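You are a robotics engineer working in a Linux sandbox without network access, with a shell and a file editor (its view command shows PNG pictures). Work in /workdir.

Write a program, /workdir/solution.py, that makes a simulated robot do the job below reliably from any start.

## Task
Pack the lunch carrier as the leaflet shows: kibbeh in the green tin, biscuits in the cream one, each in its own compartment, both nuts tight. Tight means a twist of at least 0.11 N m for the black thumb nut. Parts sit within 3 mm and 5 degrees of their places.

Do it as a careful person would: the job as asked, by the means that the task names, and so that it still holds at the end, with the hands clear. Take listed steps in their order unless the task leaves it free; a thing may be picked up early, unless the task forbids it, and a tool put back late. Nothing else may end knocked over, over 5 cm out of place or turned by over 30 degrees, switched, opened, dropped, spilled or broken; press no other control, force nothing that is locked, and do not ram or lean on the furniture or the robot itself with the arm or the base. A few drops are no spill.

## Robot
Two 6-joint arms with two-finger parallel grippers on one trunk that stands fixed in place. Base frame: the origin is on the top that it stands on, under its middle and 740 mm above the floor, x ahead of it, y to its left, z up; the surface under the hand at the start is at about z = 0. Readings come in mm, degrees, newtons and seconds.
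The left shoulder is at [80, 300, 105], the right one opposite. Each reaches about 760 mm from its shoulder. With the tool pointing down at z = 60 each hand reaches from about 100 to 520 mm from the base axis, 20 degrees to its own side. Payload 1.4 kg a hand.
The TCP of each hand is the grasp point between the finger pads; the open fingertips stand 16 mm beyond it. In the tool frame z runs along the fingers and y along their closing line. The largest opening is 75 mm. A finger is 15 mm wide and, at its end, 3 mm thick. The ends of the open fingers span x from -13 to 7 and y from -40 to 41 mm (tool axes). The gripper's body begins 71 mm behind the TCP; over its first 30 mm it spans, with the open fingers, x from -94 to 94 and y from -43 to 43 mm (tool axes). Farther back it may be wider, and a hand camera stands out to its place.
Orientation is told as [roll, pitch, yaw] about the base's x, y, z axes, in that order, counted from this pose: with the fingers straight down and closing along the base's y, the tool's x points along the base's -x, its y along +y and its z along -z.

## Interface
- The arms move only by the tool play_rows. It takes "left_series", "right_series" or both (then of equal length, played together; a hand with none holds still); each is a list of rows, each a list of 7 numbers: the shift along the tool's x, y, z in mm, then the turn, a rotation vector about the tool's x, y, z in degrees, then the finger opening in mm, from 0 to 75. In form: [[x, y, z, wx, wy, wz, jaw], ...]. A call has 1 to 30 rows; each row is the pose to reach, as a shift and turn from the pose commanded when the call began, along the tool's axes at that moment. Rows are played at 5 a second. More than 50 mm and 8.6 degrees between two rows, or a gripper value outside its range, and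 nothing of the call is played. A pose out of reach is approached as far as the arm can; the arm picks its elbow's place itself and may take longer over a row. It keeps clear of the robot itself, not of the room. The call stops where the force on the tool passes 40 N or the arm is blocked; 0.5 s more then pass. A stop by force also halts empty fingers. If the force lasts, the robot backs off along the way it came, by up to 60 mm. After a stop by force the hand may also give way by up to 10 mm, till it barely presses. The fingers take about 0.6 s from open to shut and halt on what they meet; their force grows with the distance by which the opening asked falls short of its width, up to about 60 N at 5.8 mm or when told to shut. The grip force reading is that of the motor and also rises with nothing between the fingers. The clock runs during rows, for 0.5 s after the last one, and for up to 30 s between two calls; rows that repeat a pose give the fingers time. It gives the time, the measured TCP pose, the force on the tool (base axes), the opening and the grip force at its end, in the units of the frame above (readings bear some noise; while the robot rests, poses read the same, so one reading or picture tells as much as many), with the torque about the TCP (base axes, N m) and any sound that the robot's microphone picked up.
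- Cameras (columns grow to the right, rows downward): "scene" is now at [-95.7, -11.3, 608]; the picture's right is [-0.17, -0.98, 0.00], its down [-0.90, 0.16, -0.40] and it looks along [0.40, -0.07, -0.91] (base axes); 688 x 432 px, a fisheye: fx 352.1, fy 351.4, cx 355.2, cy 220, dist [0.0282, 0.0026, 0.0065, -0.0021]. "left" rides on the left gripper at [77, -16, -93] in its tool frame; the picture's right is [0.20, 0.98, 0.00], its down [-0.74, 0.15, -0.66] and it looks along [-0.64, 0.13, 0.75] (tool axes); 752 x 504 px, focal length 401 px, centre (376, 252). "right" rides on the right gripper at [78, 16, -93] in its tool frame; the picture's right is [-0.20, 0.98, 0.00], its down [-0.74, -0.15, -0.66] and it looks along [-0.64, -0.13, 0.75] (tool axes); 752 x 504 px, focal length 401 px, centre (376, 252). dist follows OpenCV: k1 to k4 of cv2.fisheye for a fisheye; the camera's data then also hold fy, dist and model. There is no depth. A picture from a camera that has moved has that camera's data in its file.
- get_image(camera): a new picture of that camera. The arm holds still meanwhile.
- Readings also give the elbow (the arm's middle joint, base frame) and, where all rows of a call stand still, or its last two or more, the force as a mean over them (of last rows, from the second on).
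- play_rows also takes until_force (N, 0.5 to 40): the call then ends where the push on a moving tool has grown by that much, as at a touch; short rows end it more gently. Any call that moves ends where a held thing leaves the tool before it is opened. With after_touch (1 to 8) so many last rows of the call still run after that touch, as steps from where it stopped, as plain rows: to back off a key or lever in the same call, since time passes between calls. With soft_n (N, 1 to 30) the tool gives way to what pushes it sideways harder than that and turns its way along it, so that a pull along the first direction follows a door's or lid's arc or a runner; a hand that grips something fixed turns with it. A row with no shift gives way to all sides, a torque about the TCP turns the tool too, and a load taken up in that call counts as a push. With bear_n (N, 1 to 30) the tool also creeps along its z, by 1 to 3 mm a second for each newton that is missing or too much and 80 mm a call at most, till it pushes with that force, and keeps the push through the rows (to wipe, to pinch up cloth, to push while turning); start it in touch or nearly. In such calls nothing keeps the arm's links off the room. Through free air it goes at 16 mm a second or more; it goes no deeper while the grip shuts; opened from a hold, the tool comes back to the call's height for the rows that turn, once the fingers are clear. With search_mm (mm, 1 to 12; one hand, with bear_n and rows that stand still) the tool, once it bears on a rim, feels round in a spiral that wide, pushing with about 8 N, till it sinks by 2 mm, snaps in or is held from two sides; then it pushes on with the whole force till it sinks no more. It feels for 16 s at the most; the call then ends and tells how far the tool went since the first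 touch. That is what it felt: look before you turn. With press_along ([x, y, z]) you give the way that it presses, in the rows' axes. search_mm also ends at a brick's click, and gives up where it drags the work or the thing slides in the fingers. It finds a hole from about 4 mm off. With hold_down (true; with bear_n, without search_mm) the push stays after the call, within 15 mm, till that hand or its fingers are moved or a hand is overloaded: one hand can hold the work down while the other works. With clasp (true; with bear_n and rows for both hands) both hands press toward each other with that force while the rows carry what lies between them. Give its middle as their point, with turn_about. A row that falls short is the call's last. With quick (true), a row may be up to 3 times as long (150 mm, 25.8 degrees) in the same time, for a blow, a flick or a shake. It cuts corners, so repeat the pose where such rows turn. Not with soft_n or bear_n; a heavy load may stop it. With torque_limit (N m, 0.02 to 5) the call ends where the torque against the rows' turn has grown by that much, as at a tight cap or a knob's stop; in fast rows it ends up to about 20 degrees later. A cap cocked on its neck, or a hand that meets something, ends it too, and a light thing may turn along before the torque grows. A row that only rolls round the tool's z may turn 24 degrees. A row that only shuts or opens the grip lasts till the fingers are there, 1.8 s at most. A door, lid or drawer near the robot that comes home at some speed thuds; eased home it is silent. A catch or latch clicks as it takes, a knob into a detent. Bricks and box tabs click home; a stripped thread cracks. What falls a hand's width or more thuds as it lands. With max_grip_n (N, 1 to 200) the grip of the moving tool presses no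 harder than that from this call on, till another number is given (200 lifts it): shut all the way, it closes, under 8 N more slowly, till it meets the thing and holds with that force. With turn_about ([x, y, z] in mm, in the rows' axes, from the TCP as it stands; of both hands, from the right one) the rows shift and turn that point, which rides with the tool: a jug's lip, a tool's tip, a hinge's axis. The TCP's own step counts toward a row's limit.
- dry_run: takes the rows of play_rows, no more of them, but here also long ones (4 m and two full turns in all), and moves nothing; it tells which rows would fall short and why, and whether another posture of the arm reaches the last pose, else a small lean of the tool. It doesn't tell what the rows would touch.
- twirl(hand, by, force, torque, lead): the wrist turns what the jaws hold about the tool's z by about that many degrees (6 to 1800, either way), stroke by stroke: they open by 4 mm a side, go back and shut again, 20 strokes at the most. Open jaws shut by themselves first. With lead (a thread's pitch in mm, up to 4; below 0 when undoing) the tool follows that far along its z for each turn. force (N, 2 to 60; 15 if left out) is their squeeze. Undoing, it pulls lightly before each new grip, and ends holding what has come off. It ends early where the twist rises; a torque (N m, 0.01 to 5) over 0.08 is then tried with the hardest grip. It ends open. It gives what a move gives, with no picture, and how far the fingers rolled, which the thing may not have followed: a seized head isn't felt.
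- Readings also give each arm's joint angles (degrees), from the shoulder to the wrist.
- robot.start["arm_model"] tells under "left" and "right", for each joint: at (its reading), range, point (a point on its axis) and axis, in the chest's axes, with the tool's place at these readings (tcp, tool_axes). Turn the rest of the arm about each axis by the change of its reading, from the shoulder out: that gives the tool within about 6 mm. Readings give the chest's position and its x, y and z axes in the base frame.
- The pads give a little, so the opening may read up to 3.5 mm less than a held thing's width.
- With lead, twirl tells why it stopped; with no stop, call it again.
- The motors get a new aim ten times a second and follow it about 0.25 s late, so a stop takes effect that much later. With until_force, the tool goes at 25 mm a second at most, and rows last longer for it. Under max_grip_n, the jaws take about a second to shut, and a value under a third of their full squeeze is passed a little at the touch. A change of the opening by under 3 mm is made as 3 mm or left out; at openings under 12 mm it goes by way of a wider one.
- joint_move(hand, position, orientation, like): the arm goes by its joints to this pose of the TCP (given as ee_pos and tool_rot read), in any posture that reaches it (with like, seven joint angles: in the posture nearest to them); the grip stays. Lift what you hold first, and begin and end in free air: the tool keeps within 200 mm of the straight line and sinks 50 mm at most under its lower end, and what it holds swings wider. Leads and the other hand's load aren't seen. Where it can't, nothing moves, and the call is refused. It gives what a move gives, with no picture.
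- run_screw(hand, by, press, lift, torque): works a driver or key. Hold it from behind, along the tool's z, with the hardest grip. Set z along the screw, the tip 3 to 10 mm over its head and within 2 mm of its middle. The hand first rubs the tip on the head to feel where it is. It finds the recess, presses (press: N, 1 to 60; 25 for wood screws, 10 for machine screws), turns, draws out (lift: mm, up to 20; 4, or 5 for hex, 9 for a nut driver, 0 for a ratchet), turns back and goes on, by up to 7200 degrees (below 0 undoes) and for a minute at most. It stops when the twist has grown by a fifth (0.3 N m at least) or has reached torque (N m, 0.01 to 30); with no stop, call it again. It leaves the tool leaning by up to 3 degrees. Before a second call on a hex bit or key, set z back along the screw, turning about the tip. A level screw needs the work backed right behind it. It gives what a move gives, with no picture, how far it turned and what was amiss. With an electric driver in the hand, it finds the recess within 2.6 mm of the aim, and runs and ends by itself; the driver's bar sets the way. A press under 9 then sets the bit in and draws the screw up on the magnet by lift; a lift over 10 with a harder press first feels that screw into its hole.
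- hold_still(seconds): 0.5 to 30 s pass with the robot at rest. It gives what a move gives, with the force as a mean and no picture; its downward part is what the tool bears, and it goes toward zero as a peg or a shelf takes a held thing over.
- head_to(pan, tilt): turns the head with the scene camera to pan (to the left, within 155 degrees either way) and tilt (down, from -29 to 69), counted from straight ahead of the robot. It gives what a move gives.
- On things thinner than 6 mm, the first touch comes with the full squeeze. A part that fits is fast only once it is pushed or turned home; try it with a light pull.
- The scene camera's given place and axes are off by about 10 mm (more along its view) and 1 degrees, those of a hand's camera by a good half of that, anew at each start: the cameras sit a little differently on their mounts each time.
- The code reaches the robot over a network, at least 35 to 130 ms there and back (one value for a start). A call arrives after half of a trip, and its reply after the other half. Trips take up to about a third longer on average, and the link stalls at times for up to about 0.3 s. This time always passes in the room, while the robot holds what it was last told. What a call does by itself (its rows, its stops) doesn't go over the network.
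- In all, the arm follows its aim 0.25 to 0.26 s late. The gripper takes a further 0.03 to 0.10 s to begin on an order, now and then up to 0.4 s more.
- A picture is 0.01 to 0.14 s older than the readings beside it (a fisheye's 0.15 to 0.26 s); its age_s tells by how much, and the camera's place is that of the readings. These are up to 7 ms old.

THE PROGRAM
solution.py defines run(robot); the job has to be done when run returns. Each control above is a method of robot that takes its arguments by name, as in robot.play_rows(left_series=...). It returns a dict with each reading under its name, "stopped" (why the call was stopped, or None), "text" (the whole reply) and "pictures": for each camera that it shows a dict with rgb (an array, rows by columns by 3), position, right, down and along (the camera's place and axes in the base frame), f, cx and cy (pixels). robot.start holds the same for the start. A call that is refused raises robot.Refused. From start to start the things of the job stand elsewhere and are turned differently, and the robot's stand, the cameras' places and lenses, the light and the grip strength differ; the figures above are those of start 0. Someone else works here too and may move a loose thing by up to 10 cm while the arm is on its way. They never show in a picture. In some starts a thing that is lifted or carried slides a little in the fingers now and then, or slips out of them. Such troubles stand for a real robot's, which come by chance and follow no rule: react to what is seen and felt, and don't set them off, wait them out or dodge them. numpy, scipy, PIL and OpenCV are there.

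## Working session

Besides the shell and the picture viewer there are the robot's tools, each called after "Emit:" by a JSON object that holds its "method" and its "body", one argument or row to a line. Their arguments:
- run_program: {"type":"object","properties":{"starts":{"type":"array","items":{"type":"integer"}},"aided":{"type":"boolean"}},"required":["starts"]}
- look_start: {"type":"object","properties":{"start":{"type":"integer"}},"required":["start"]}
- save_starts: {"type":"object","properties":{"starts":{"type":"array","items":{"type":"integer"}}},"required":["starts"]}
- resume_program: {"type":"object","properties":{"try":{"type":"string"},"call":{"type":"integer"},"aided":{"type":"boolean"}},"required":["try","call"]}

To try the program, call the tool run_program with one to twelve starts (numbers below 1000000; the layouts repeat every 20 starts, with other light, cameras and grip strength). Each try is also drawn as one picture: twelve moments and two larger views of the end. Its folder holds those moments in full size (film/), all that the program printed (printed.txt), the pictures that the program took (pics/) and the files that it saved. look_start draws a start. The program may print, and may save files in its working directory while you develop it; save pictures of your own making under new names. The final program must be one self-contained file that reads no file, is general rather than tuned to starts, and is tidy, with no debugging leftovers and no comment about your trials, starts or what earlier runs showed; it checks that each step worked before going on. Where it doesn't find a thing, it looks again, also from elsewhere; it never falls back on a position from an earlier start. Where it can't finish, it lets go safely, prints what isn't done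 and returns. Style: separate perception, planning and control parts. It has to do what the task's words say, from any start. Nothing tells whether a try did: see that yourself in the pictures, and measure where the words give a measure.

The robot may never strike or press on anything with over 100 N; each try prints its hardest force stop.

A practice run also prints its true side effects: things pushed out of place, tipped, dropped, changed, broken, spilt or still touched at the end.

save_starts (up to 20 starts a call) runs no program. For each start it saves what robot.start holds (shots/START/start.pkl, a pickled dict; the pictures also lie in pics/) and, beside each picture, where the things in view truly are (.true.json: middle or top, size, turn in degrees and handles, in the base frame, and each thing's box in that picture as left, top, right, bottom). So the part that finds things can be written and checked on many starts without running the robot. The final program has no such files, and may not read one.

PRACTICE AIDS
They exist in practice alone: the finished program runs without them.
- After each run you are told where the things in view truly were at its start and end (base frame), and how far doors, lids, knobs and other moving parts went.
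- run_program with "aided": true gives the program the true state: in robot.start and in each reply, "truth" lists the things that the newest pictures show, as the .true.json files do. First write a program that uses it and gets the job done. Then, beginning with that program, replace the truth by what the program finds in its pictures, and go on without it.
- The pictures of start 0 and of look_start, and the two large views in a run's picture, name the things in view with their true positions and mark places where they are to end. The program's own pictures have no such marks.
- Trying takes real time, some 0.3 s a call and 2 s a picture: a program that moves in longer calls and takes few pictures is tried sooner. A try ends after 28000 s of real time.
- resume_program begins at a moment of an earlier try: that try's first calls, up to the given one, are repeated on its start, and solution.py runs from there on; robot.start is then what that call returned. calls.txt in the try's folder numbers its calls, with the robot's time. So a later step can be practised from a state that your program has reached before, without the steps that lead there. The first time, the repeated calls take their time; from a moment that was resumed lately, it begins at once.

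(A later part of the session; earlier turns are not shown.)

```bash
cd /workdir; cat src/f_planning.py
```

```text
# ======================================================================================
# Planning
# ======================================================================================

@dataclass
class Handling:
    """How the fingers take a kind of thing.

    holds are the places for the pads, as x, y and the tool's yaw in the thing's axes; tip_height is that
    of the fingertips above its underside; gaps are the least and the most that the fingers read on it;
    force limits their squeeze, and on brittle things they feel their way; food is let go a little above
    its seat, by drop; blindness is the cost of seating a part with only one post in view.
    """
    holds: tuple
    tip_height: float
    leans: tuple
    gaps: tuple
    opening: int
    release: int
    force: float = 200.0
    brittle: bool = False
    drop: float = 0.0
    blindness: float = 0.0


ON_AXIS = ((0, 0, 0),)
TIN_HANDLING = Handling(((0, -20, 90), (-20, 0, 0)), 6.5, (-12, 0, 12, 24, 34), (0.8, 5), 20, 16, blindness=2.0)
HANDLING = {GREEN_TIN: TIN_HANDLING, CREAM_TIN: TIN_HANDLING,
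            KIBBEH: Handling(ON_AXIS, 7, (-20, 0, 12, 24, 34), (28, 36), 46, 40, force=4, drop=2),
            BISCUIT: Handling(ON_AXIS, 4.5, (-20, 0, 12, 24, 34), (30.4, 36), 46, 39, brittle=True, drop=3.5),
            LID: Handling(ON_AXIS, 13, (0, 12, 24, 34), (17, 25), 44, 34, blindness=0.7),
            HANDLE: Handling(ON_AXIS, 34, (0, 12, 24, 34, 44), (12, 18), 38, 30),
            NUT: Handling(ON_AXIS, 6, (-38, -30, -15, 0, 15, 25, 35), (22, 28), 42, 36)}
TIPPING_LEANS = (-38, -30, -15, 0, 15, 30, 38)
RIGHTED = 24.0
PARKED = np.array([-35.0, -30, 75, 80, 90, 0])
HOVER = 9.0
STROKE_STEP = 8.0
DEAD_END = 1000.0


def grasp_at(point, yaw, lean, depth=5.0):
    """The tool's pose with a point between the pads, this far beyond the TCP."""
    turn = tool_turn(yaw, lean)
    return pose_of(turn, point - depth * turn[:, 2])


@functools.lru_cache(maxsize=None)
def standing_grasps(kind):
    """The tool's poses on a thing that stands, in the thing's axes."""
    handling = HANDLING[kind]
    poses = [grasp_at(np.array([x, y, 0.0]), yaw, lean) for x, y, yaw in handling.holds for lean in handling.leans]
    return [shift(z=handling.tip_height - finger_shape(0).lowest(pose)) @ pose for pose in poses]


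def lying_grasps(thing):
    """The tool's poses, in the thing's axes, from which it can be righted.

    A small thing is tipped about the fingers' closing line; the handle is taken by its grip, and the hand is laid over.
    """
    if thing.kind is HANDLE:
        heading, waist, leans = yaw_of(thing.pose), thing.heart, (-24, -12, 0, 12, 24, 34)
    else:
        heading, waist, leans = bearing(thing.pose[:3, 2]), apply(thing.pose, [0, 0, 13.3]), TIPPING_LEANS
    yaws = heading + np.arange(0, 360, 30 if tilt_of(thing.pose) > 150 else 180)
    poses = [grasp_at(waist, yaw, lean, 9.0) for yaw in yaws for lean in leans]
    return [inverse(thing.pose) @ shift(z=max(thing.bottom + 3 - finger_shape(0).lowest(pose), 0)) @ pose
            for pose in poses]


def way_to(thing, grasp):
    """The tool's poses for taking a thing: where it looks at it, where it hovers and where it grips."""
    gripping = thing.pose @ grasp
    hovering = shift(z=thing.top + 8 - finger_shape(0).lowest(gripping)) @ gripping
    return [hovering @ shift(z=-35), hovering, gripping]


def way_out(tool):
    """The tool's poses for leaving a thing that it has put down; a hand that is laid over draws back before it rises."""
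    if tilt_of(tool) > 120:
        return [shift(z=45) @ tool]
    drawn = tool @ shift(z=-35)
    return [drawn, shift(z=45) @ drawn]


def way_into(frame, seat, goal, hold):
    """The tool's poses for seating a part: where it arrives, where it hovers and where it lets go."""
    rise = seat.entry + HOVER - seat.pose[2, 3]
    return [frame.pose @ shift(z=height) @ goal @ inverse(hold) for height in (rise + 7, rise, HANDLING[seat.kind].drop)]


def held_across(goal, hold):
    """Whether the hand camera looks across the posts' line, and so sees both posts, when a part is at its goal."""
    return abs(wrap(yaw_of(goal @ inverse(hold)), 180)) > 45


def segment_distances(points, segments):
    """For each segment, given by its two ends, the distance of each point."""
    offsets, ways = points - segments[:, :1], segments[:, 1:] - segments[:, :1]
    shares = np.clip((offsets * ways).sum(-1) / length(ways) ** 2, 0, 1)
    return length(offsets - shares[..., None] * ways)


class Room:
    """Judges the poses of one arm by its joints' limits and by what stands in the way.

    BULGES are spheres round the left hand, as middle and radius, that the robot keeps off its links and stands, and
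    further off the other hand; daring takes them to be that much smaller, and leaves it to the robot to refuse.
    """

    BULGES = np.array([(-54, 0, -75, 115), (-3, 52, -62, 63), (-3, -52, -62, 63), (2, 40, -5, 57), (2, -40, -5, 57),
                       (81, -20, -128, 66)], float)
    LIFTED = np.array([0.0, -12, 85, 80, 90, 0])
    LIFTS = (0.0, 0.1, 0.22, 0.4, 0.65, 1.0)

    def __init__(self, calibration, obstacles, setbacks, daring, beside):
        self.calibration = calibration
        self.kinematics = calibration.kinematics
        self.obstacles = obstacles
        self.setbacks = setbacks
        self.bulges = self.BULGES[:, :3] * [1, self.kinematics.sign, 1]
        hand = apply(self.kinematics.forward(beside), self.bulges[[0, -1, 3, 4]])
        places = self.kinematics.joint_places(beside)
        other_arm = np.array([*zip(places, places[1:]), hand[:2], hand[2:]]) * [1, -1, 1]
        self.links = np.concatenate([[[(60, y - 69, 41), (60, y + 69, 41)] for y in (300, -300)], other_arm])
        self.radii = self.BULGES[:, 3] - 3 - daring + np.array([0, 0, 0, 0, 0, 0, 70, 30])[:, None]

    def strain(self, poses):
        """A cost that grows toward the joints' limits, with the tool's lean and where the same has failed before."""
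        if any(refused and not apart(pose, poses[-1], 6, 4) for pose, refused in self.setbacks):
            return np.inf
        margin = np.inf
        for pose in poses:
            margin = min(margin, self.kinematics.margin(self.calibration.joints_for(pose)))
            if margin < 2:
                return np.inf
        failures = sum(not apart(pose, poses[-1], 20, 14) for pose, _ in self.setbacks)
        return 12 / margin + ((180 - tilt_of(poses[-1])) / 30) ** 2 + 2 * failures

    def clearance(self, joints, gap, load=None):
        """How far the hand, its load (as shape and pose in the hand) and a low forearm keep from everything."""
        pose = self.calibration.pose_at(joints)
        points = self.obstacles[np.all(np.abs(self.obstacles[:, :2] - pose[:2, 3]) < 230, 1)]
        places = self.kinematics.joint_places(joints)
        links = np.concatenate([[places[:2]], self.links])
        distances = [HAND.clearance(pose, points), HAND.lowest(pose), finger_shape(gap).clearance(pose, points) + 6,
                     np.min(segment_distances(apply(self.kinematics.forward(joints), self.bulges), links) - self.radii)]
        if load:
            distances.append(load[0].clearance(pose @ load[1], points))
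        if places[2, 2] < 190:
            distances.append(segment_distances(self.obstacles, np.array([places[1:3], places[2:]])).min() - 52)
        return min(distances)

    def crowding(self, poses, gap, least=7.0):
        """A cost that grows as the hand comes near to things."""
        nearest = least + 18
        for pose in poses[::-1]:
            nearest = min(nearest, self.clearance(self.calibration.joints_for(pose), gap))
            if nearest < least:
                return np.inf
        return 12 / (nearest - least + 4) - 12 / 22

    def cheapest(self, options, gap, least=7.0):
        """The least cost, and its label, among options that each hold an extra cost, poses and a label."""
        best = (np.inf, None)
        for cost, poses, label in sorted(((extra + self.strain(poses), poses, label) for extra, poses, label in options),
                                         key=lambda option: option[0]):
            if cost >= best[0]:
                break
            best = min(best, (cost + self.crowding(poses, gap, least), label), key=lambda pair: pair[0])
        return best

    def exits(self, joints):
        """Ways out of a posture, each with its cost: straight up if need be, then toward the lifted or the parked one."""
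        pose = self.calibration.pose_at(joints)
        for height in (0, 20, 45):
            raised = self.calibration.joints_for(shift(z=height) @ pose) if height else joints
            if height == 0 or self.kinematics.margin(raised) > 0:
                for cost, change in [(share, share * (self.LIFTED - raised)) for share in self.LIFTS] + [(1.2, PARKED - raised)]:
                    yield cost + height / 100, [joints, raised, raised + change * [0, 1, 1, 1, 1, 0]]

    def route(self, start, goal, gap, load=None, berth=20.0):
        """Postures that lead from one to another, lifted no more than is needed to keep clear; or None."""
        floor = 45.0 if load else 68.0

        def state(joints):
            pose = self.calibration.pose_at(joints)
            lowest = min([finger_shape(gap).lowest(pose)] + ([load[0].lowest(pose @ load[1])] if load else []))
            return pose[:3, 3], np.array([self.clearance(joints, gap, load), lowest])

        ends = [(place, np.minimum(spare - 30 / berth, (berth / 3, floor))) for place, spare in (state(start), state(goal))]

        @functools.lru_cache(maxsize=None)
        def clear(first, second):
            first, second = np.array(first), np.array(second)
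            for share in np.linspace(0, 1, 2 + int(np.abs((second - first) * [1, 1, 1, 0.6, 0.5, 0.35]).max() / 2)):
                place, spare = state(first + share * (second - first))
                needed = np.min([(berth, floor)] + [least + (berth / 100, 0.2) * length((place - end)[None, :2])
                                                    for end, least in ends], 0)
                if np.any(spare < needed):
                    return False
            return True

        for (_, leaving), (_, arriving) in sorted(itertools.product(self.exits(start), self.exits(goal)),
                                                  key=lambda pair: pair[0][0] + pair[1][0] + max(pair[0][0], pair[1][0])):
            postures = leaving + arriving[::-1]
            if all(clear(tuple(postures[leg]), tuple(postures[leg + 1])) for leg in (0, 4, 1, 3, 2)):
                return postures
        return self.route(start, goal, gap, load, berth / 2) if berth > 10 else None

    def viewpoints(self, point, distances, floor):
        """Postures, with the fingertips above a height, from which the hand camera sees a point."""
        found = []
        azimuth = bearing(point - self.kinematics.base)
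        for turn, lean, distance in itertools.product((0, -35, 35, -70, 70, -100, 100), (10, -10, -25, 25, 40), distances):
            pose = pose_of(tool_turn(azimuth + turn, lean))
            camera = pose @ self.calibration.mount
            pose = shift(*(point - apply(camera, distance * unit(np.array([0, -0.17, 1]))))) @ pose
            joints = self.calibration.joints_for(pose)
            if (self.kinematics.margin(joints) > 5 and finger_shape(75).lowest(pose) > floor
                    and self.clearance(joints, 75) >= 30):
                found.append(joints)
        return found


@dataclass
class Pick:
    cost: float
    side: str
    thing: Thing
    grasp: np.ndarray


@dataclass
class Threading:
    """The arm that turns a nut, its grasp, and the nut's yaws through one stroke."""
    cost: float
    side: str
    grasp: np.ndarray
    yaws: np.ndarray


class Planner:
    """Chooses arms, grasps and places from what is known of the scene."""

    def __init__(self, scene, calibrations):
        self.scene = scene
        self.calibrations = calibrations
        self.setbacks = {side: [] for side in SIDES}

    def room(self, side, without=None, daring=0.0, beside=PARKED):
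        return Room(self.calibrations[side], self.scene.obstacles(without), self.setbacks[side], daring, beside)

    def tour(self, side, start):
        """Postures, as unlike as may be, from which a hand camera sees the frame and the nearest large things."""
        room = self.room(side)
        others = sorted((thing for thing in self.scene.loose if not thing.kind.small),
                        key=lambda thing: length(thing.middle - room.kinematics.base))
        chosen = []
        for thing, count in zip([self.scene.carrier.frame, *others], (4, 2, 2)):
            views = room.viewpoints(thing.middle, (230, 290), 95)
            for _ in range(min(count, len(views))):
                chosen.append(max(views, key=lambda view: min((length((view - other) * [1, 2, 1, 1, 1, 0.6])
                                                               for other in chosen), default=0)))
        ordered = [start]
        while chosen:
            ordered.append(chosen.pop(int(np.argmin([np.abs(view - ordered[-1]).max() for view in chosen]))))
        return ordered[1:]

    def viewpoint(self, point, distances, joints):
        """The arm and the posture with which a point is seen best, or None."""
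        found = [(self.room(side).strain([self.calibrations[side].pose_at(view)]) + np.abs(view - joints[side]).max() / 200,
                  side, view) for side in SIDES for view in self.room(side).viewpoints(point, distances, 70)[:12]]
        return min(found, key=lambda option: option[0])[1:] if found else None

    def vantage(self, side, beside):
        """A pose, beside a posture of the other arm, from which a hand camera sees the posts' tops slantwise; or None."""
        tops = self.scene.carrier.frame.pose @ shift(z=POST_TOP)
        backs = [(distance, pose_of(about_z(roll) @ rotation(aim), (0, 0, -distance)) @ inverse(self.calibrations[side].mount))
                 for distance in range(300, 421, 40) for roll in range(-30, 211, 30)
                 for aim in ((-16, 0, 0), (-9, 22, 0), (-9, -22, 0))]
        options = []
        for heading, dip, (distance, back) in itertools.product(range(0, 360, 15), (16, 26, 36), backs):
            pose = tops @ pose_of(about_z(heading) @ about_y(90 + dip)) @ back
            slant = abs(abs(wrap(heading, 180)) - 55)
            if pose[2, 3] > POST_TOP and slant < 40:
                options.append((distance / 25 + (slant / 22) ** 2 + 400 / length(pose[:2, 3]), [pose], pose))
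        return self.room(side, beside=beside).cheapest(options, 15, 20)[1]

    def picks(self, thing, without=None, joints=None, daring=0.0):
        """For each arm and way of holding, the best pick of a thing; joints are those of the arms that are at hand."""
        found = {}
        gap = HANDLING[thing.kind].opening
        grasps = standing_grasps(thing.kind) if thing.standing else lying_grasps(thing)
        turns = [upright((0, 0, 0), turn) for turn in (thing.kind.turns if thing.standing else (0,))]
        for side in SIDES:
            room = self.room(side, without or thing, daring)
            for number, grasp in enumerate(grasps):
                options = [(self.detour(side, joints, way[1]), way, turn @ grasp)
                           for turn in turns for way in [way_to(thing, turn @ grasp)]
                           if finger_shape(gap).lowest(way[-1]) > thing.bottom + 2]
                cost, chosen = room.cheapest(options, gap)
                if chosen is not None:
                    found[side, number] = Pick(cost, side, thing, chosen)
        return found

    def detour(self, side, joints, pose):
        if joints and side not in joints:
            return 2.0
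        goal = self.calibrations[side].joints_for(pose) if joints else None
        return 0.0 if goal is None else min(np.abs(goal - joints[side]).max() / 100, 0.5)

    def seating(self, side, kind, hold):
        """The cost of seating a part that is held so, with the seat and the part's pose in the frame's axes."""
        carrier = self.scene.carrier
        options = []
        for seat, turn in itertools.product(carrier.free_seats(kind), kind.turns):
            goal = seat.pose @ upright((0, 0, 0), turn)
            way = way_into(carrier.frame, seat, goal, hold)
            if tilt_of(way[-1]) > 130:
                options.append((0.0 if held_across(goal, hold) else HANDLING[kind].blindness, way, (seat, goal)))
        return self.room(side).cheapest(options, HANDLING[kind].release)

    def seatings(self, kind):
        return {(side, number): self.seating(side, kind, inverse(grasp))[0]
                for side in SIDES for number, grasp in enumerate(standing_grasps(kind))}

    @staticmethod
    def direct(picks, seatings):
        """Those of a thing's picks from which it can be seated, with the cost of both."""
        return [Pick(pick.cost + seatings[key], pick.side, pick.thing, pick.grasp)
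                for key, pick in picks.items() if pick.thing.standing and seatings[key] < np.inf]

    def next_pick(self, things, joints):
        """The best pick among things of one kind: one that leads to a seat, or a much easier one that leads nearer to it."""
        seatings = self.seatings(things[0].kind)
        for daring in (0.0, 6.0):
            choices = [self.picks(thing, None, joints, daring) for thing in things]
            best = min((pick for picks in choices for pick in self.direct(picks, seatings)),
                       key=lambda pick: pick.cost, default=None)
            limit = best.cost if best else DEAD_END
            for pick in sorted((pick for picks in choices for pick in picks.values()),
                               key=lambda pick: (self.least_tilt(pick) >= RIGHTED, pick.cost + self.least_tilt(pick) / 10)):
                spare = limit - pick.cost
                if spare > 5 and self.stopover(pick.side, pick.thing, inverse(pick.grasp), seatings)[0] < spare:
                    return pick
            if best:
                return best
        return None

    @staticmethod
    def least_tilt(pick):
        """How nearly upright a thing can be set down from a pick."""
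        return 0.0 if pick.thing.standing else min(tilt_of(pose_of(tool_turn(0, lean)) @ inverse(pick.grasp))
                                                   for lean in TIPPING_LEANS)

    def stopover(self, side, thing, hold, seatings=None):
        """The cost and the pose of setting a held thing down on the table, so that it can be seated or righted from there."""
        kind = thing.kind
        seatings = seatings or self.seatings(kind)
        room = self.room(side, thing)
        reach = length(kind.shape.corners[:, :2]).max()
        found = []
        for spot in self.scene.free_spots(reach + 12 if kind.small else min(reach - 15, 55), thing):
            options = {}
            for pose in self.poses_on(spot, thing, hold):
                tilt = tilt_of(pose)
                rest = 0 if tilt < RIGHTED else 90 if abs(tilt - 90) < 22 else None
                if rest is not None and kind.shape.clearance(pose, room.obstacles) > 10:
                    yaw = bearing(pose[:3, 2]) + 90 if rest else 0.0 if kind.round else yaw_of(pose)
                    way = [*way_out(pose @ inverse(hold)), pose @ inverse(hold)]
                    options.setdefault((rest, round(yaw)), []).append((abs(tilt - rest) / 20 + rest / 10, way, pose))
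            for (rest, yaw), ways in options.items():
                cost, pose = room.cheapest(ways, HANDLING[kind].opening)
                if pose is not None:
                    found.append((cost + length(spot[:2] - self.scene.carrier.frame.middle[:2]) / 100, pose,
                                  resting(kind, spot, rest, yaw, spot[2])))
        best, chosen = np.inf, None
        for cost, pose, rested in sorted(found, key=lambda option: option[0]):
            if cost + 3 > best:
                break
            picks = self.picks(rested, thing)
            onward = (self.direct(picks, seatings) if rested.standing else
                      [pick for pick in picks.values() if self.least_tilt(pick) < RIGHTED])
            cost += min([pick.cost for pick in onward], default=DEAD_END)
            if cost < best:
                best, chosen = cost, pose
        return best, chosen

    @staticmethod
    def poses_on(spot, thing, hold):
        """The poses that a held thing can be given just above a spot: all but upright, or as the tool's lean allows."""
        yaws = range(0, 360, 30)
        turns = [about_z(yaw) @ about_x(roll) for yaw in yaws for roll in ((0, -12, 12) if thing.kind is HANDLE else (0,))]
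        if thing.kind.small and len(thing.kind.tilts) > 1 and not thing.standing:
            turns = [tool_turn(yaw, lean) @ hold[:3, :3] for yaw in yaws for lean in TIPPING_LEANS]
        for turn in turns:
            middle = turn @ thing.shape.middle
            yield pose_of(turn, spot + [-middle[0], -middle[1], 1 - thing.shape.lowest(pose_of(turn))])

    def threading(self, nut):
        """The best way to turn a nut that is on its post, or None."""
        found = []
        for side, grasp in itertools.product(SIDES, standing_grasps(NUT)):
            room = self.room(side, nut)
            yaws = bearing(nut.middle - room.kinematics.base) + np.arange(120, -121, -STROKE_STEP)
            costs = []
            for yaw in yaws:
                way = [upright([*nut.pose[:2, 3], z], yaw) @ grasp for z in (THREAD_START + 26, NUT_SEAT)]
                cost = room.strain(way)
                costs.append(cost if cost == np.inf else cost + room.crowding(way, HANDLING[NUT].release))
            off_centre = length(apply(grasp, -Kinematics.WRIST_TO_TCP)[:2])
            for count in (16, 11, 6):
                found += [Threading(max(costs[first:first + count]) + 20 / count + off_centre / 30, side, grasp,
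                                    yaws[first:first + count]) for first in range(len(yaws) - count + 1)]
        best = min(found, key=lambda threading: threading.cost)
        return best if best.cost < np.inf else None
```

```bash
cd /workdir; cat src/g_control.py; cat dev/tail.py
```

```text
# ======================================================================================
# Control
# ======================================================================================

class Trouble(Exception):
    """A step did not go as planned."""


class Halt(Trouble):
    """The robot ended a move early."""


class Arm:
    """Moves one arm. Poses are true ones, unless they are called readings or commands."""

    ROW = np.array([30.0, 6.5])
    ROWS_PER_CALL = 26

    def __init__(self, robot, side):
        self.robot, self.side = robot, side
        self.calibration = Calibration(side)
        self.kinematics = self.calibration.kinematics
        self.note(robot.start)
        self.command = self.reading
        self.calibration.home = self.joints
        self.jaw = 75.0
        self.hold = None

    def note(self, reply):
        roll, pitch, yaw = reply[f"{self.side}_tool_rot"]
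        self.reading = pose_of(about_z(yaw) @ about_y(pitch) @ about_x(roll) @ TOOL_DOWN, reply[f"{self.side}_ee_pos"])
        self.gap = float(reply[f"{self.side}_finger_gap"])
        self.squeeze = float(reply[f"{self.side}_finger_force"])
        self.moment = float(reply[f"{self.side}_moment"][2])

    @property
    def joints(self):
        return self.kinematics.solve(self.reading)

    @property
    def pose(self):
        return self.calibration.true_pose(self.reading)

    def reading_for(self, pose):
        joints = self.calibration.joints_for(pose)
        if joints is None:
            raise Trouble(f"the {self.side} arm does not reach that far")
        return self.kinematics.forward(joints)

    def play(self, commands, jaws=None, **options):
        """Plays commanded poses, each with an opening, and raises Halt if the robot ends them early."""
        rows = list(zip(commands, jaws or itertools.repeat(self.jaw)))
        for first in range(0, len(rows), self.ROWS_PER_CALL):
            batch = rows[first:first + self.ROWS_PER_CALL]
            series = [[*untwist(inverse(self.command) @ command).tolist(), float(jaw)] for command, jaw in batch]
            try:
                reply = self.robot.play_rows(**{f"{self.side}_series": series}, **options)
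            except self.robot.Refused as refusal:
                raise Halt(str(refusal)) from refusal
            self.note(reply)
            self.command, self.jaw = batch[-1]
            reason = reply["stopped"] or next((f"{key}: {reply[key]}" for key in reply if "out of reach" in key), None)
            if reason or apart(self.command, self.reading, 15, 5):
                self.command = self.reading
            if reason:
                raise Halt(reason)

    def travel(self, postures, jaw=None):
        """Goes through postures, easing off and in."""
        postures = [self.kinematics.solve(self.command), *postures]
        joints = np.concatenate([np.linspace(first, second, 20) for first, second in zip(postures, postures[1:])])
        poses = [self.kinematics.forward(posture) for posture in joints]
        effort = np.cumsum([0] + [np.max(gap_between(*pair) / self.ROW) + 1e-6 for pair in zip(poses, poses[1:])])
        count = int(effort[-1]) + 3
        strides = np.minimum(np.minimum(np.arange(count), np.arange(count)[::-1]) + 1, 3)
        marks = np.cumsum(strides) / strides.sum() * effort[-1]
        rows = np.stack([np.interp(marks, effort, column) for column in joints.T], 1)
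        self.play([self.kinematics.forward(row) for row in rows], [jaw] * count if jaw else None)

    def move(self, pose, step=10.0):
        """Goes a short way in a straight line, allowing for the present lag."""
        end = nudged(self.command, nudge_between(self.reading, self.reading_for(pose)))
        count = int(np.max(np.array(gap_between(self.command, end)) / (step, 4))) + 1
        self.play([blend(self.command, end, (index + 1) / count) for index in range(count)])

    def rise(self, height):
        self.move(shift(z=height) @ self.pose)

    def descend(self, goal, step=3.0):
        """Goes down the vertical through a pose, steering by the readings; tells how far above it that ended."""
        height = self.pose[2, 3] - goal[2, 3]
        marks = [self.reading_for(shift(z=above) @ goal) for above in np.linspace(height, 0, int(abs(height) / step) + 2)]
        for here, ahead in zip(marks, marks[1:]):
            error = nudge_between(self.reading, here)
            if -error[2] > 2.4 + 0.04 * (marks[0][2, 3] - here[2, 3]):
                break
            self.play([nudged(self.command, error * [0.7, 0.7, 0, 0.7, 0.7, 0.7] + nudge_between(here, ahead))])
        return self.pose[2, 3] - goal[2, 3]

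    def rub(self, goal):
        """Slides what is held round on what has caught it, in widening circles, till it sinks to a pose; or False."""
        for radius in (1.5, 2.5, 3.5, 4.5):
            caught = self.pose[2, 3] - goal[2, 3]
            middle = self.reading_for(shift(z=caught - 2.5) @ goal)
            circle = [nudged(middle, np.array([radius * np.cos(angle), radius * np.sin(angle), 0, 0, 0, np.sin(2.5 * angle)]))
                      for angle in np.radians(np.arange(0, 721, 40))]
            self.play(circle + [middle])
            if self.pose[2, 3] - goal[2, 3] < caught - 1.2 and self.descend(goal, 2.0) < 2.6:
                return True
        return False

    @property
    def lag(self):
        """How far the command lies beyond the reading."""
        return nudge_between(self.reading, self.command)

    def sweep(self, poses, lag, **options):
        """Goes through poses, allowing for a lag that changes from the present one to this."""
        shares = np.minimum(np.arange(1, len(poses) + 1) / 4, 1)
        self.play([nudged(self.reading_for(pose), self.lag + share * (lag - self.lag)) for pose, share in zip(poses, shares)],
                  **options)

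    def open(self, jaw, **options):
        try:
            self.play([self.command], [jaw], **options)
        except Halt as halt:
            if "left the tool" not in str(halt):
                raise

    def grip(self, handling):
        """Shuts the fingers; False if they miss."""
        if handling.brittle:
            return self.feel_for(handling)
        self.open(0, max_grip_n=handling.force)
        return self.feels(handling)

    def feel_for(self, handling):
        """Shuts the fingers a little more at each try, from well open, till they just press; False if they miss.

        The gripper goes by whole millimetres from where it truly is, and makes up with a jerk for a shortfall
        of half a millimetre, so the opening is asked wider by a little less than that.
        """
        jaw, spare = handling.gaps[1] - 0.5, 0.38
        while jaw > handling.gaps[0] + 0.5:
            gap = self.gauge(handling)
            jaw = gap - int(gap - jaw + 1.2)
            self.open(jaw + spare)
            if self.squeeze > 1.4:
                return True
            if self.gap > jaw + 0.6:
                jaw, spare = jaw + 1, spare - 0.12
        return False

    def gauge(self, handling):
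        """Opens the fingers and tells how far, finer than it reads: each opening falls otherwise on the sensor's steps."""
        gaps = []
        for more in (2, 7, 1, 4, 0):
            self.open(self.gap + round(handling.release + more - self.gap), max_grip_n=handling.force)
            gaps.append(self.gap)
        errors = wrap(np.array(gaps) - self.gap, 1.0)
        return self.gap + (errors.min() + errors.max()) / 2

    def feels(self, handling):
        """Whether the fingers read as they do on such a thing."""
        return handling.gaps[0] <= self.gap <= handling.gaps[1]

    def shot(self):
        self.note(self.robot.hold_still(seconds=0.5))
        return Shot(self.robot.get_image(camera=self.side)["pictures"][self.side], self.reading, self.gap)

    def look(self):
        return self.calibration.picture(self.shot())


class Crew:
    """Both arms: one works, along clear routes, while the other is parked or looks on."""

    def __init__(self, robot, scene):
        self.arms = {side: Arm(robot, side) for side in SIDES}
        self.scene = scene
        self.planner = Planner(scene, {side: arm.calibration for side, arm in self.arms.items()})

    @property
    def joints(self):
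        return {side: arm.joints for side, arm in self.arms.items()}

    def partner(self, arm):
        return next(other for other in self.arms.values() if other is not arm)

    @contextlib.contextmanager
    def attempt(self, arm, pose=None):
        """Tells the planner if a step toward this pose fails, or else where, so that it tries another way next."""
        try:
            yield
        except Trouble as trouble:
            self.planner.setbacks[arm.side].append((arm.pose if pose is None else pose, "would meet" in str(trouble)))
            raise

    def lead(self, arm, joints, jaw=None):
        load = None if arm.hold is None else (self.scene.held.shape, arm.hold)
        room = self.planner.room(arm.side, beside=self.partner(arm).joints)
        route = room.route(arm.joints, joints, round(max(jaw or 0, arm.gap)), load)
        if route is None:
            raise Trouble(f"the {arm.side} arm has no clear way")
        arm.travel(route[1:], jaw)

    def park(self, *sides):
        for side in sides or SIDES:
            if np.abs(self.arms[side].joints - PARKED).max() > 3:
                self.lead(self.arms[side], PARKED)

    def go(self, arm, joints, jaw=None):
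        self.park(self.partner(arm).side)
        self.lead(arm, joints, jaw)

    def reach(self, arm, pose, jaw=None):
        joints = arm.calibration.joints_for(pose)
        if arm.kinematics.margin(joints) < -1:
            raise Trouble(f"the {arm.side} arm does not reach that far")
        self.go(arm, joints, jaw)

# ---------------- development only ----------------
import pickle, time, traceback, sys
np.set_printoptions(suppress=True, precision=1, linewidth=200)
class Logged:
    def __init__(s, robot):
        s._r = robot; s.start = robot.start; s.Refused = robot.Refused; s.log = [dict(call='start', kw={}, out=s._strip(robot.start))]; s.truth = robot.start.get('truth'); s.time = 0
    def _strip(s, o):
        o = dict(o); o.pop('text', None) if not o.get('stopped') else None
        if o.get('pictures'): o['pictures'] = {k: {a: b for a, b in p.items() if a != 'rgb'} for k, p in o['pictures'].items()}
        return o
    def __getattr__(s, name):
        f = getattr(s._r, name)
        def call(**kw):
            try: o = f(**kw)
            except s._r.Refused as e:
                s.log.append(dict(call=name, kw=kw, refused=str(e))); trace('REFUSED', e); raise
            for p in (o.get('pictures') or {}).values(): p['call'] = len(s.log)
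            s.log.append(dict(call=name, kw=kw, out=s._strip(o))); s.time = o.get('time_s', s.time)
            if o.get('truth'): s.truth = o['truth']
            odd = {k: v for k, v in o.items() if v and (k in ('stopped', 'heard') or 'reach' in k)}
            if odd: trace('!!', odd)
            return o
        return call
    def things(s, name):
        t = s.truth or []; t = t['things'] if isinstance(t, dict) else t
        return [x for x in t if name in x['name']]
TRACE = open('trace.txt', 'w'); FITS = []; T0 = time.time()
def trace(*a): print(len(R.log)-1, f'{R.time:.0f}s', *a, file=TRACE, flush=True)
import base64
TN = {'frame': 'frame', 'green tin': 'enamel', 'cream tin': 'enamel', 'lid': 'lid', 'handle': 'handle', 'kibbeh': 'kibbeh', 'biscuit': 'biscuit', 'nut': 'nut'}
def versus(t):
    c = [x for x in R.things(TN[t.kind.name])]
    if not c: return f'{t.kind.name} {t.middle} t{tilt_of(t.pose):.0f}'
    x = min(c, key=lambda x: length(x['centre']-t.middle))
    return f"{t.kind.name} err{t.middle-x['centre']}" + ('' if t.kind.round else f" y{wrap(yaw_of(t.pose)-x['yaw'],180):.1f}") + f" t{tilt_of(t.pose):.1f}/{x['tilt']}"
_pinit = Picture.__init__
def _pi(self, shot, *a, **k): _pinit(self, shot, *a, **k); self.call = shot.get('call', 0)
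Picture.__init__ = _pi
_fit = fit
def fit(picture, things, doubt, others=()):
    before = [t.pose for t in things]; r = _fit(picture, things, doubt, others); who = sys._getframe(1).f_code.co_name
    if isinstance(things[0].kind, Kind):
        hand = picture.distortion is None
        FITS.append(dict(call=picture.call, who=who, pose=picture.pose, tool=picture.blockers[0][1] if hand else None, gap=2*picture.blockers[0][0].solids[0].corners[:, 1].min() if hand else 0, kinds=[t.kind.name for t in things], before=before,
                         after=[t.pose for t in things], others=[(t.kind.name, t.pose) for t in others], doubt=doubt, match=r.match, evidence=r.evidence))
        if who == 'fit_swung': FITS[-1]['who'] = who = sys._getframe(2).f_code.co_name; who = FITS[-1]['who'] = sys._getframe(3).f_code.co_name if who == 'refit' else who
        if hand and who not in ('observe', '<listcomp>', 'merit') and (who != 'identify' or r.overall > .45): trace(f' fit{len(FITS)-1}', who, f'm{r.overall:.2f}', versus(things[0]), *([versus(things[-1])] if len(things) > 1 else []))
    return r
def traced(cls, name, after=None, before=None):
    f = getattr(cls, name)
    def g(self, *a, **k):
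        if before: trace(name, before(self, *a, **k))
        try: r = f(self, *a, **k)
        except Exception as e:
            if not getattr(e, 'told', 0): trace('TROUBLE' if isinstance(e, Trouble) else 'ERROR', name, repr(e)[:300]); e.told = 1
            raise
        if after: trace(name, after(self, r, *a, **k))
        return r
    setattr(cls, name, g)
def snap(name):
    j = JOB[0]; car = j.scene.carrier
    SNAPS[len(R.log)-1] = dict(name=name, arms={s: dict(errors=a.calibration.errors, mount=a.calibration.mount, command=a.command, jaw=a.jaw, hold=a.hold) for s, a in j.crew.arms.items()}, head=j.lookout.head_error,
        loose=[(t.kind.name, t.pose, t.doubt) for t in j.scene.loose], held=j.scene.held and (j.scene.held.kind.name, j.scene.held.pose, None), clutter=j.scene.clutter,
        frame=car and car.frame.pose, seats=car and [(s.pose, s.thing is not None) for s in car.seats])
    return name
SNAPS = {}; JOB = []
_jinit = Job.__init__
def _ji(self, robot): _jinit(self, robot); JOB.append(self)
Job.__init__ = _ji
traced(Lookout, 'take_stock', lambda s, r, p: '; '.join(versus(t) for t in s.scene.things))
traced(Lookout, 'search', None, lambda s, k: k.name)
traced(Adjustment, 'observe', lambda s, r, c, *a: f'{c.side} {r} {c.errors}')
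traced(Packer, 'advance', None, lambda s, k: snap(k.name))
traced(Packer, 'choose', lambda s, r, t, j: f'{r.side} lean{180-tilt_of(r.thing.pose@r.grasp):.0f} cost{r.cost:.1f} at{r.thing.middle}')
traced(Packer, 'seat', None, lambda s, arm, seat, goal: f'{seat.pose[:3,3]} heading{yaw_of(goal@inverse(arm.hold)@pose_of(TOOL_DOWN)):.0f}')
traced(Packer, 'set_down', None, lambda s, arm: '')
traced(Arm, 'descend', lambda s, r, goal, *a: f'left {r:.1f} err{nudge_between(goal, s.pose)}')
traced(Arm, 'rub', lambda s, r, goal: f'{r} err{nudge_between(goal, s.pose)}')
traced(Packer, 'insert', lambda s, r, arm, seat, seated: f'{r} {untwist(inverse(seat.pose)@s.scene.carrier.local(s.scene.held.pose))[:3]}')
traced(Arm, 'grip', lambda s, r, h: f'jaw{s.jaw} gap{s.gap} f{s.squeeze}')
traced(Fastener, 'measure', lambda s, r, *a: f'h{s.height:.2f} y{r:.1f} z{s.place[2]:.1f} off{(inverse(s.seat.thing.pose)@s.arm.pose@inverse(s.threading.grasp))[:3,3]} ' + ' '.join(f"{x['name'][:5]}{x['centre']}y{x['yaw']}" for n in ('nut', 'frame') for x in R.things(n) if n != 'nut' or length(x['centre']-s.seat.thing.middle) < 20))
traced(Fastener, 'stroke', lambda s, r, yaws, torque: f"{r} {torque} M{R.log[-1]['out'][s.arm.side+'_moment']} F{R.log[-1]['out'][s.arm.side+'_force']}")
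traced(Fastener, 'approach', lambda s, r: f'{s.arm.side} lean{180-tilt_of(s.threading.grasp):.0f} x{len(s.threading.yaws)} lags {s.lags[0]} {s.lags[1]}', lambda s: snap('fasten'))
def restore(job, text):
    S = pickle.loads(base64.b64decode(text)); KN = {k.name: k for k in KINDS}; sc = job.scene
    sc.clutter = S['clutter']; sc.loose = [Thing(KN[k], T, d) for k, T, d in S['loose']]; sc.held = S['held'] and Thing(KN[S['held'][0]], S['held'][1]); sc.carrier = Carrier(Thing(FRAME, S['frame']))
    for seat, (T, full) in zip(sc.carrier.seats, S['seats']): seat.pose = T; seat.thing = Thing(seat.kind, T) if full else None
    sc.carrier.loosen(); job.lookout.head_error = S['head']
    for s, a in job.crew.arms.items():
        x = S['arms'][s]; a.calibration.errors = x['errors']; a.calibration.mount = x['mount']; a.command = x['command']; a.jaw = x['jaw']; a.hold = x['hold']
traced(Carrier, 'accept', lambda s, r, seat, t: f'{r} {untwist(inverse(seat.pose)@s.local(t.pose))}')
def relative(sc): return untwist(inverse(shift(z=LID_TOP if sc.held.kind is HANDLE else 0))@sc.carrier.local(sc.held.pose))
traced(Scene, 'cross_check', lambda s, r, *a: f'{r} rel{relative(s)} frame y{yaw_of(s.carrier.frame.pose):.1f}', lambda s, *a: f'rel{relative(s)} frame y{yaw_of(s.carrier.frame.pose):.1f}')
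traced(Packer, 'call_observer', lambda s, r, arm: r and f'{r.side} at{r.pose[:3,3]} holder{arm.pose[:3,3]} q{r.joints}')
traced(Lookout, 'search_carrier', None, lambda s, k: k.name)
traced(Job, 'recover', None, lambda s, t: repr(t)[:150])
traced(Job, 'give_up', None, lambda s: '')
traced(Fastener, 'tighten', lambda s, r, *a: f'{r}')
_run = run
def run(robot):
    global R
    R = Logged(robot)
    try: (globals().get('experiment') or _run)(R)
    except Exception: trace(traceback.format_exc()[-900:]); print(traceback.format_exc()[-300:])
    finally:
        trace(f'END real {time.time()-T0:.0f}s cpu {time.process_time():.0f}s'); pickle.dump(R.log, open('log.pkl', 'wb')); pickle.dump((FITS, SNAPS), open('fits.pkl', 'wb'))
```

```bash
cd /workdir; cat src/c_vision.py; cat dev/examtest.py dev/lyingtest.py dev/fits.py; ls dev exp; ls tries 2>/dev/null | tail -30; ls
```

```text
# ======================================================================================
# Perception: pictures, and fitting shapes to their edges
# ======================================================================================

def tint_of(colours):
    """Logarithms of brightness, of red over green and of green over blue."""
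    logs = np.log(colours + 4)
    return np.stack([logs[..., 1], logs[..., 0] - logs[..., 1], logs[..., 1] - logs[..., 2]], -1)


class Picture:
    """One camera picture, its pose, and the parts of the robot that stand in its view."""

    DIRECTIONS = 8

    def __init__(self, shot, pose=None, blockers=()):
        self.rgb = np.asarray(shot["rgb"], np.float32)
        self.focus = np.array([shot["f"], shot.get("fy", shot["f"])])
        self.centre = np.array([shot["cx"], shot["cy"]])
        self.distortion = shot["dist"] if shot.get("model") == "fisheye" else None
        self.close = self.distortion is None
        if pose is None:
            pose = pose_of(np.array([shot["right"], shot["down"], shot["along"]]).T, shot["position"])
        self.pose = pose
        self.blockers = list(blockers)
        self.size = np.array(self.rgb.shape[1::-1])
        self.tones = cv2.GaussianBlur(np.sqrt(self.rgb * 255), (0, 0), 0.7)

    @property
    def eye(self):
        return self.pose[:3, 3]

    def yellowness(self):
        """The same picture with tones in which flutes and shadows hardly show."""
        twin = copy.copy(self)
        tints = tint_of(cv2.GaussianBlur(self.rgb, (0, 0), 0.9) + 8)
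        twin.tones = tints @ np.float32([[12, 0], [-190, 0], [125, 30]])
        twin.__dict__.pop("edge_maps", None)
        return twin

    def project(self, points):
        local = (points - self.eye) @ self.pose[:3, :3]
        if self.distortion is None:
            return self.centre + self.focus * local[..., :2] / np.maximum(local[..., 2:], 1.0)
        angle = np.arctan2(length(local[..., :2]), local[..., 2])
        angle = angle * np.polyval([*self.distortion[::-1], 1.0], angle ** 2)
        return self.centre + self.focus * unit(local[..., :2]) * angle[..., None]

    def contains(self, pixels, border=3):
        return np.all((pixels > border) & (pixels < self.size - 1 - border), axis=-1)

    def shows(self, points, things=()):
        """Which points lie in the picture and are hidden neither by the robot nor by these things."""
        shown = self.contains(self.project(points))
        for shape, pose, grow in ([(shape, pose, 1.0) for shape, pose in self.blockers]
                                  + [(thing.shape, thing.pose, -0.3) for thing in things]):
            back = inverse(pose)
            shown[shown] = ~shape.hides(apply(back, self.eye), apply(back, points[shown]), grow)
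        return shown

    def sample(self, image, pixels):
        """An image's values at a two-dimensional array of pixel positions."""
        return cv2.remap(image, pixels.astype(np.float32), None, cv2.INTER_LINEAR, borderMode=cv2.BORDER_REPLICATE)

    def edge_maps(self):
        """For each direction, how clearly an edge runs across it near each pixel, less the usual."""
        across, down = (cv2.Sobel(self.tones, cv2.CV_32F, *order) / 8 for order in ((1, 0), (0, 1)))
        xx, xy, yy = (cv2.GaussianBlur(product.sum(2), (0, 0), 1.0)
                      for product in (across * across, across * down, down * down))
        maps = []
        for angle in np.arange(self.DIRECTIONS) * np.pi / self.DIRECTIONS:
            cosine, sine = float(np.cos(angle)), float(np.sin(angle))
            energy = np.clip(xx * cosine ** 2 + 2 * xy * cosine * sine + yy * sine ** 2, 0, xx + yy)
            clarity = np.maximum(np.sqrt(energy) - 1.3 * np.sqrt(xx + yy - energy), 0) / (np.sqrt(energy) + 4)
            maps.append(cv2.GaussianBlur(clarity, (0, 0), 1.3) - 0.6 * cv2.blur(clarity, (21, 21)))
        return np.array(maps)

    def nearest_edges(self, pixels, normals, reach):
        """Offset along each normal to the likeliest edge within reach, and that edge's strength."""
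        offsets = np.arange(-reach - 2, reach + 3)
        line = pixels[:, None] + offsets[:, None] * normals[:, None]
        sideways = normals[:, None, ::-1] * [1, -1]
        tones = sum(self.sample(self.tones, line + step * sideways) for step in (-1.2, 0, 1.2)) / 3
        slopes = length(tones[:, 2:] - tones[:, :-2]) / 2
        before, here, after = slopes[:, :-2], slopes[:, 1:-1], slopes[:, 2:]
        strengths = np.where((here > before) & (here >= after), here, 0)
        offsets = offsets[2:-2] + 0.5 * (before - after) / np.minimum(before - 2 * here + after, -1e-6) * (strengths > 0)
        best = np.argmax(strengths / (strengths + 8) * np.exp(-1.2 * (offsets / reach) ** 2), 1)
        return offsets[np.arange(len(best)), best], strengths[np.arange(len(best)), best]


class Outline:
    """The edge points of some things that a picture should show."""

    def __init__(self, picture, things, others=()):
        found = []
        for number, thing in enumerate(things):
            points, stretches, outer = thing.shape.edges_seen_from(apply(inverse(thing.pose), picture.eye))
            found.append((apply(thing.pose, points), stretches @ thing.pose[:3, :3].T, outer,
                          np.full(len(points), number)))
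        points, stretches, outer, owners = (np.concatenate(column) for column in zip(*found))
        shown = picture.shows(points, [*things, *others])
        self.points, self.outer, self.owners = points[shown], outer[shown], owners[shown]
        self.pixels = picture.project(self.points)
        runs = picture.project(self.points + stretches[shown]) - self.pixels
        self.normals = unit(runs)[:, ::-1] * [1, -1]
        self.weights = np.minimum(length(runs) / 8, 1) * np.where(self.outer, 1.0, 0.6)


def lever(arm):
    """How a shift and turn about a point moves something at an offset from that point."""
    matrix = np.eye(6)
    matrix[:3, 3:] = np.radians(np.cross(np.eye(3), arm).T)
    return matrix


def nudged(pose, step):
    """A pose after a shift and a turn about its own origin, both along the base's axes."""
    return pose_of(rotation(step[3:]) @ pose[:3, :3], pose[:3, 3] + step[:3])


def nudge_between(first, second):
    return np.concatenate([second[:3, 3] - first[:3, 3], rotation_vector(second[:3, :3] @ first[:3, :3].T)])


def doubt_of(sizes, axes=np.eye(3)):
    """Covariance of a pose from the standard deviations of its shifts and turns along some axes."""
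    frame = np.kron(np.eye(2), axes)
    return frame @ np.diag(np.square(sizes)) @ frame.T


def joint_doubt(things, common, plays):
    """The doubt about a group that moves as its first member does, and whose others have some play besides."""
    levers = np.vstack([lever(thing.pose[:3, 3] - things[0].pose[:3, 3]) for thing in things])
    return levers @ common @ levers.T + block_diag(np.zeros((6, 6)), *plays)


def search(picture, things, doubt, others=(), origin=None):
    """Moves a rigid group, within the doubt about its first member, to where the edges fit best."""
    starts = [thing.pose for thing in things]
    origin = starts[0][:3, 3] if origin is None else origin
    radius = things[0].shape.radius
    distance = length(origin - picture.eye)
    step = 2.5 * distance / picture.focus[0]
    view = np.roll(np.linalg.svd((origin - picture.eye)[None])[2], -1, 0).T
    spread = np.linalg.cholesky(view.T @ doubt[:3, :3] @ view)
    strides = [step, step, step * distance / radius] / np.diag(spread)
    grid = np.array(list(itertools.product(*[np.arange(-(2.7 // s), 2.7 // s + 1) * s for s in strides])))
    grid = grid[length(grid) < 2.8]
    shifts = (grid @ spread.T @ view.T).astype(np.float32)
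    turn_step = min(np.degrees(step / radius), 15.0)
    turn_count = min(2.5 * np.sqrt(doubt[5, 5]), 180) // turn_step
    best_score, best_poses = -np.inf, starts
    for angle in np.arange(-turn_count, turn_count + 1) * turn_step:
        for thing, start in zip(things, starts):
            thing.pose = turned_about(start, origin, [0, 0, angle])
        outline = Outline(picture, things, others)
        if outline.weights.sum() < 3:
            continue
        picks = np.searchsorted(np.cumsum(outline.weights), np.linspace(0.01, 0.99, 120) * outline.weights.sum())
        bins = np.round(np.arctan2(*outline.normals[picks].T[::-1]) * picture.DIRECTIONS / np.pi).astype(int)
        pixels = picture.project(outline.points[picks] + shifts[:, None]).round().astype(int).clip(0, picture.size - 1)
        scores = picture.edge_maps[bins % picture.DIRECTIONS, pixels[..., 1], pixels[..., 0]].mean(1)
        scores -= 0.004 * (length(grid) ** 2 + angle ** 2 / doubt[5, 5])
        if scores.max() > best_score:
            best_score = scores.max()
            best_poses = [shift(*shifts[scores.argmax()]) @ thing.pose for thing in things]
    for thing, pose in zip(things, best_poses):
        thing.pose = pose


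@dataclass
class Fit:
    """How well fitted things match a picture, and what the picture tells about their poses."""
    match: np.ndarray
    evidence: np.ndarray
    information: np.ndarray
    doubt: np.ndarray

    @property
    def overall(self):
        return float(self.match @ self.evidence / max(self.evidence.sum(), 1e-6))

    @property
    def support(self):
        """Grows with each edge that is found and falls with each that is not; hidden ones count for nothing."""
        return float((self.match - 0.4) @ self.evidence)


def refine(picture, things, expected, doubt, others=(), reaches=(5, 4, 3, 2, 2)):
    """Adjusts the things' poses to nearby edges, weighed against the expected poses and their doubt."""
    count = len(things)
    stiffness = np.linalg.inv(doubt)
    result = Fit(np.zeros(count), np.zeros(count), np.zeros_like(doubt), doubt)
    for reach in reaches:
        outline = Outline(picture, things, others)
        if len(outline.points) < 8:
            break
        offsets, strengths = picture.nearest_edges(outline.pixels, outline.normals, reach)
        pulls = np.stack([((picture.project(outline.points + 0.1 * axis) - outline.pixels) * outline.normals).sum(1)
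                          for axis in np.eye(3)], 1) / 0.1
        arms = outline.points - np.array([thing.pose[:3, 3] for thing in things])[outline.owners]
        slopes = np.zeros((len(pulls), count, 6))
        slopes[np.arange(len(pulls)), outline.owners] = np.hstack([pulls, np.radians(np.cross(arms, pulls))])
        slopes = slopes.reshape(len(pulls), -1)
        strayed = np.concatenate([nudge_between(pose, thing.pose) for pose, thing in zip(expected, things)])
        clear = np.clip(strengths / 2.5 - 0.4, 0, 1)
        step = np.zeros(6 * count)
        for _ in range(5):
            weights = outline.weights * clear / (1 + ((offsets - slopes @ step) / (0.3 * reach)) ** 2) / 0.6 ** 2
            information = slopes.T @ (slopes * weights[:, None])
            step = np.linalg.solve(information + stiffness, slopes.T @ (weights * offsets) - stiffness @ strayed)
        for thing, part in zip(things, step.reshape(-1, 6)):
            thing.pose = nudged(thing.pose, part)
        agreed = clear * np.exp(-0.5 * ((offsets - slopes @ step) / 0.9) ** 2)
        evidence = np.bincount(outline.owners, outline.weights, count)
        match = np.bincount(outline.owners, outline.weights * agreed, count) / np.maximum(evidence, 1e-6)
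        result = Fit(match, evidence, information, np.linalg.inv(information + stiffness))
    return result


def fit(picture, things, doubt, others=()):
    """Fits a group of things, whose poses have this joint doubt."""
    if things[0].kind is BISCUIT:
        picture = picture.yellowness
    expected = [thing.pose for thing in things]
    search(picture, things, doubt[:6, :6], others)
    return refine(picture, things, expected, doubt, others)
import sys; ARGS=sys.argv[1:]; sys.argv=['x']
exec(open('/workdir/dev/fits.py').read())
for run in ARGS:
    L,F,S=load_fits(run); done=set(); out=[]
    for f in F:
        if f['who']!='examine' or f['call'] in done: continue
        done.add(f['call']); pic,(t,),ot=revive(L,f,'before'); tr=L[f['call']]['out']['truth']; tr=tr['things'] if isinstance(tr,dict) else tr
        c=[x for x in tr if TN[t.kind.name] in x['name']]
        x=min(c,key=lambda x:length(x['centre']-t.middle)) if c else None
        if x and length(x['centre']-t.middle)<40 and (t.kind is BISCUIT or (f['match'][0]>.8 and x['tilt']<20 and t.kind is not NUT)): continue
        sc=Scene(); sc.loose=[t]+ot; t.doubt=f['doubt']; ok=sc.examine(pic,t,0*STEP_DOUBT)
        out.append(f"{f['call']}{t.kind.name[:3]}:{'Y' if ok else 'N'}"+(f" e{length(t.middle-x['centre']):.0f} t{tilt_of(t.pose):.0f}/{x['tilt']}"+('' if t.kind.round else f" y{wrap(yaw_of(t.pose)-x['yaw'],180):.0f}") if x else ' none'))
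        if len(out)>17: break
    print(run,' | '.join(out),flush=True)
exec(open('/workdir/dev/fits.py').read().split("if __name__")[0])
L,F,S=load_fits('042_start67'); print([(k,v['name']) for k,v in S.items() if 740<k<800])
s=S[785]
def scene():
    sc=Scene(); sc.clutter=s['clutter']; sc.loose=[Thing(KN[k],T,d,True) for k,T,d in s['loose'] if k!='handle']; sc.carrier=Carrier(Thing(FRAME,s['frame']))
    for seat,(T,full) in zip(sc.carrier.seats,s['seats']): seat.pose=T; seat.thing=Thing(seat.kind,T) if full else None
    sc.carrier.loosen(); return sc
ims=[]
for call in (782,789):
    f=[f for f in F if f['call']==call][0]; pic,_,_=revive(L,f)
    sc=scene(); t0=time.time(); o=Overhead(pic)
    for m,t in sc.sightings(o,HANDLE): print(call,round(m,3),t.middle,tilt_of(t.pose),yaw_of(t.pose))
    sc.discover(pic,o); print(time.time()-t0); h=sc.loose_ones(HANDLE)[0]; ims.append(overlay(pic,[h],size=(430,430)))
    if call==782: h0=h; sc0=sc; sc.map_clutter(o); sc.clutter=s['clutter']
t0=time.time(); print(sc0.examine(pic,h0),h0.middle,tilt_of(h0.pose),yaw_of(h0.pose),h0.bottom,time.time()-t0); ims.append(overlay(pic,[h0],size=(430,430)))
sheet(ims,3)
cal={x:Calibration(x) for x in SIDES}; P=Planner(sc0,cal); J={x:PARKED for x in SIDES}
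t0=time.time(); pk=P.next_pick([h0],J); print(pk.side,pk.cost,time.time()-t0)
way=way_to(h0,pk.grasp); print(cal[pk.side].joints_for(way[2]))
c,pose=P.stopover(pk.side,h0,inverse(pk.grasp)); tool=pose@pk.grasp; print(c,pose[:3,3],tilt_of(pose),tilt_of(tool),cal[pk.side].joints_for(tool),HAND.lowest(tool),finger_shape(38).lowest(tool))
print(P.room(pk.side,h0).route(cal[pk.side].joints_for(way[1]),cal[pk.side].joints_for(shift(z=45)@tool),15,(HANDLE.shape,inverse(pk.grasp))))
# usage: fits.py RUN cols N.. (overlay of logged fits; Nb = before the fit; Nf = full picture)
exec(open('/workdir/dev/dataset.py').read())
KN={k.name:k for k in KINDS}
def load_fits(run):
    return logs.load(run), *pickle.load(open(logs.rundir(run)+'/fits.pkl','rb'))
def revive(L,f,key='after'):
    p=list(L[f['call']]['out']['pictures'].values())[-1]; d=dict(p,rgb=logs.rgb(p))
    pic=Picture(d,f['pose']) if f['tool'] is None else Picture(dict(d,cx=d['cx']-.5,cy=d['cy']-.5),f['pose'],[(finger_shape(round(f['gap'])),f['tool'])])
    return pic,[Thing(KN[k],T) for k,T in zip(f['kinds'],f[key])],[Thing(KN[k],T) for k,T in f['others']]
if __name__=='__main__' and sys.argv[0].endswith('fits.py'):
    L,F,S=load_fits(sys.argv[1]); cols=int(sys.argv[2]); ims=[]; n=len(sys.argv)-3
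    for a in sys.argv[3:]:
        f=F[int(a.rstrip('bf'))]; pic,th,ot=revive(L,f,'before' if 'b' in a else 'after')
        ims.append(overlay(pic,th,ot,crop='f' not in a,size=(1300/cols,min(1300/cols*.75,900/((n+cols-1)//cols)))))
    sheet(ims,cols,sys.argv[3:])
dev:
acceptstats.py
base0.py
base1.py
bias.py
both.py
brief.sh
cal0.pkl
cal0.py
colourtest.py
core.py
crop.py
dataset.py
devlog.py
dims.py
errfit.py
examtest.py
exparm.py
fast.py
finger.pkl
finger3.pkl
finger_ba.py
finger_ba2.py
fits.py
grips.py
grips2.py
grips3.py
gripstats.py
handletest.py
head_0.pkl
head_40.pkl
head_runs.pkl
headfix.py
headtest.py
hovers.py
idstats.py
logs.py
lyingplan.py
lyingtest.py
matchstats.py
mkresume.py
names.py
oldviews.py
plantest.py
relerr.py
relerr1.py
replay.py
selfcol.pkl
selffit.py
selffit2.py
selffit3.py
selffit4.py
sheet.py
show.py
showlog.py
snap.py
sub.py
tail.py
tq.sh
tr.sh
tune.py
vantest.py
vernier.py
vis0.py

exp:
common.py
d1.py
d2.py
e1.py
e10.py
e11.py
e12.py
e13.py
e14.py
e15.py
e16.py
e17.py
e18.py
e2.py
e3.py
e4.py
e5.py
e6.py
e7.py
e8.py
e9.py
f1.py
g1.py
g2.py
g5.py
h1.py
h2.py
h3.py
l1.py
dev
exp
mk.sh
mkexp.sh
pics
runs
shots
solution.py
src
start0
```

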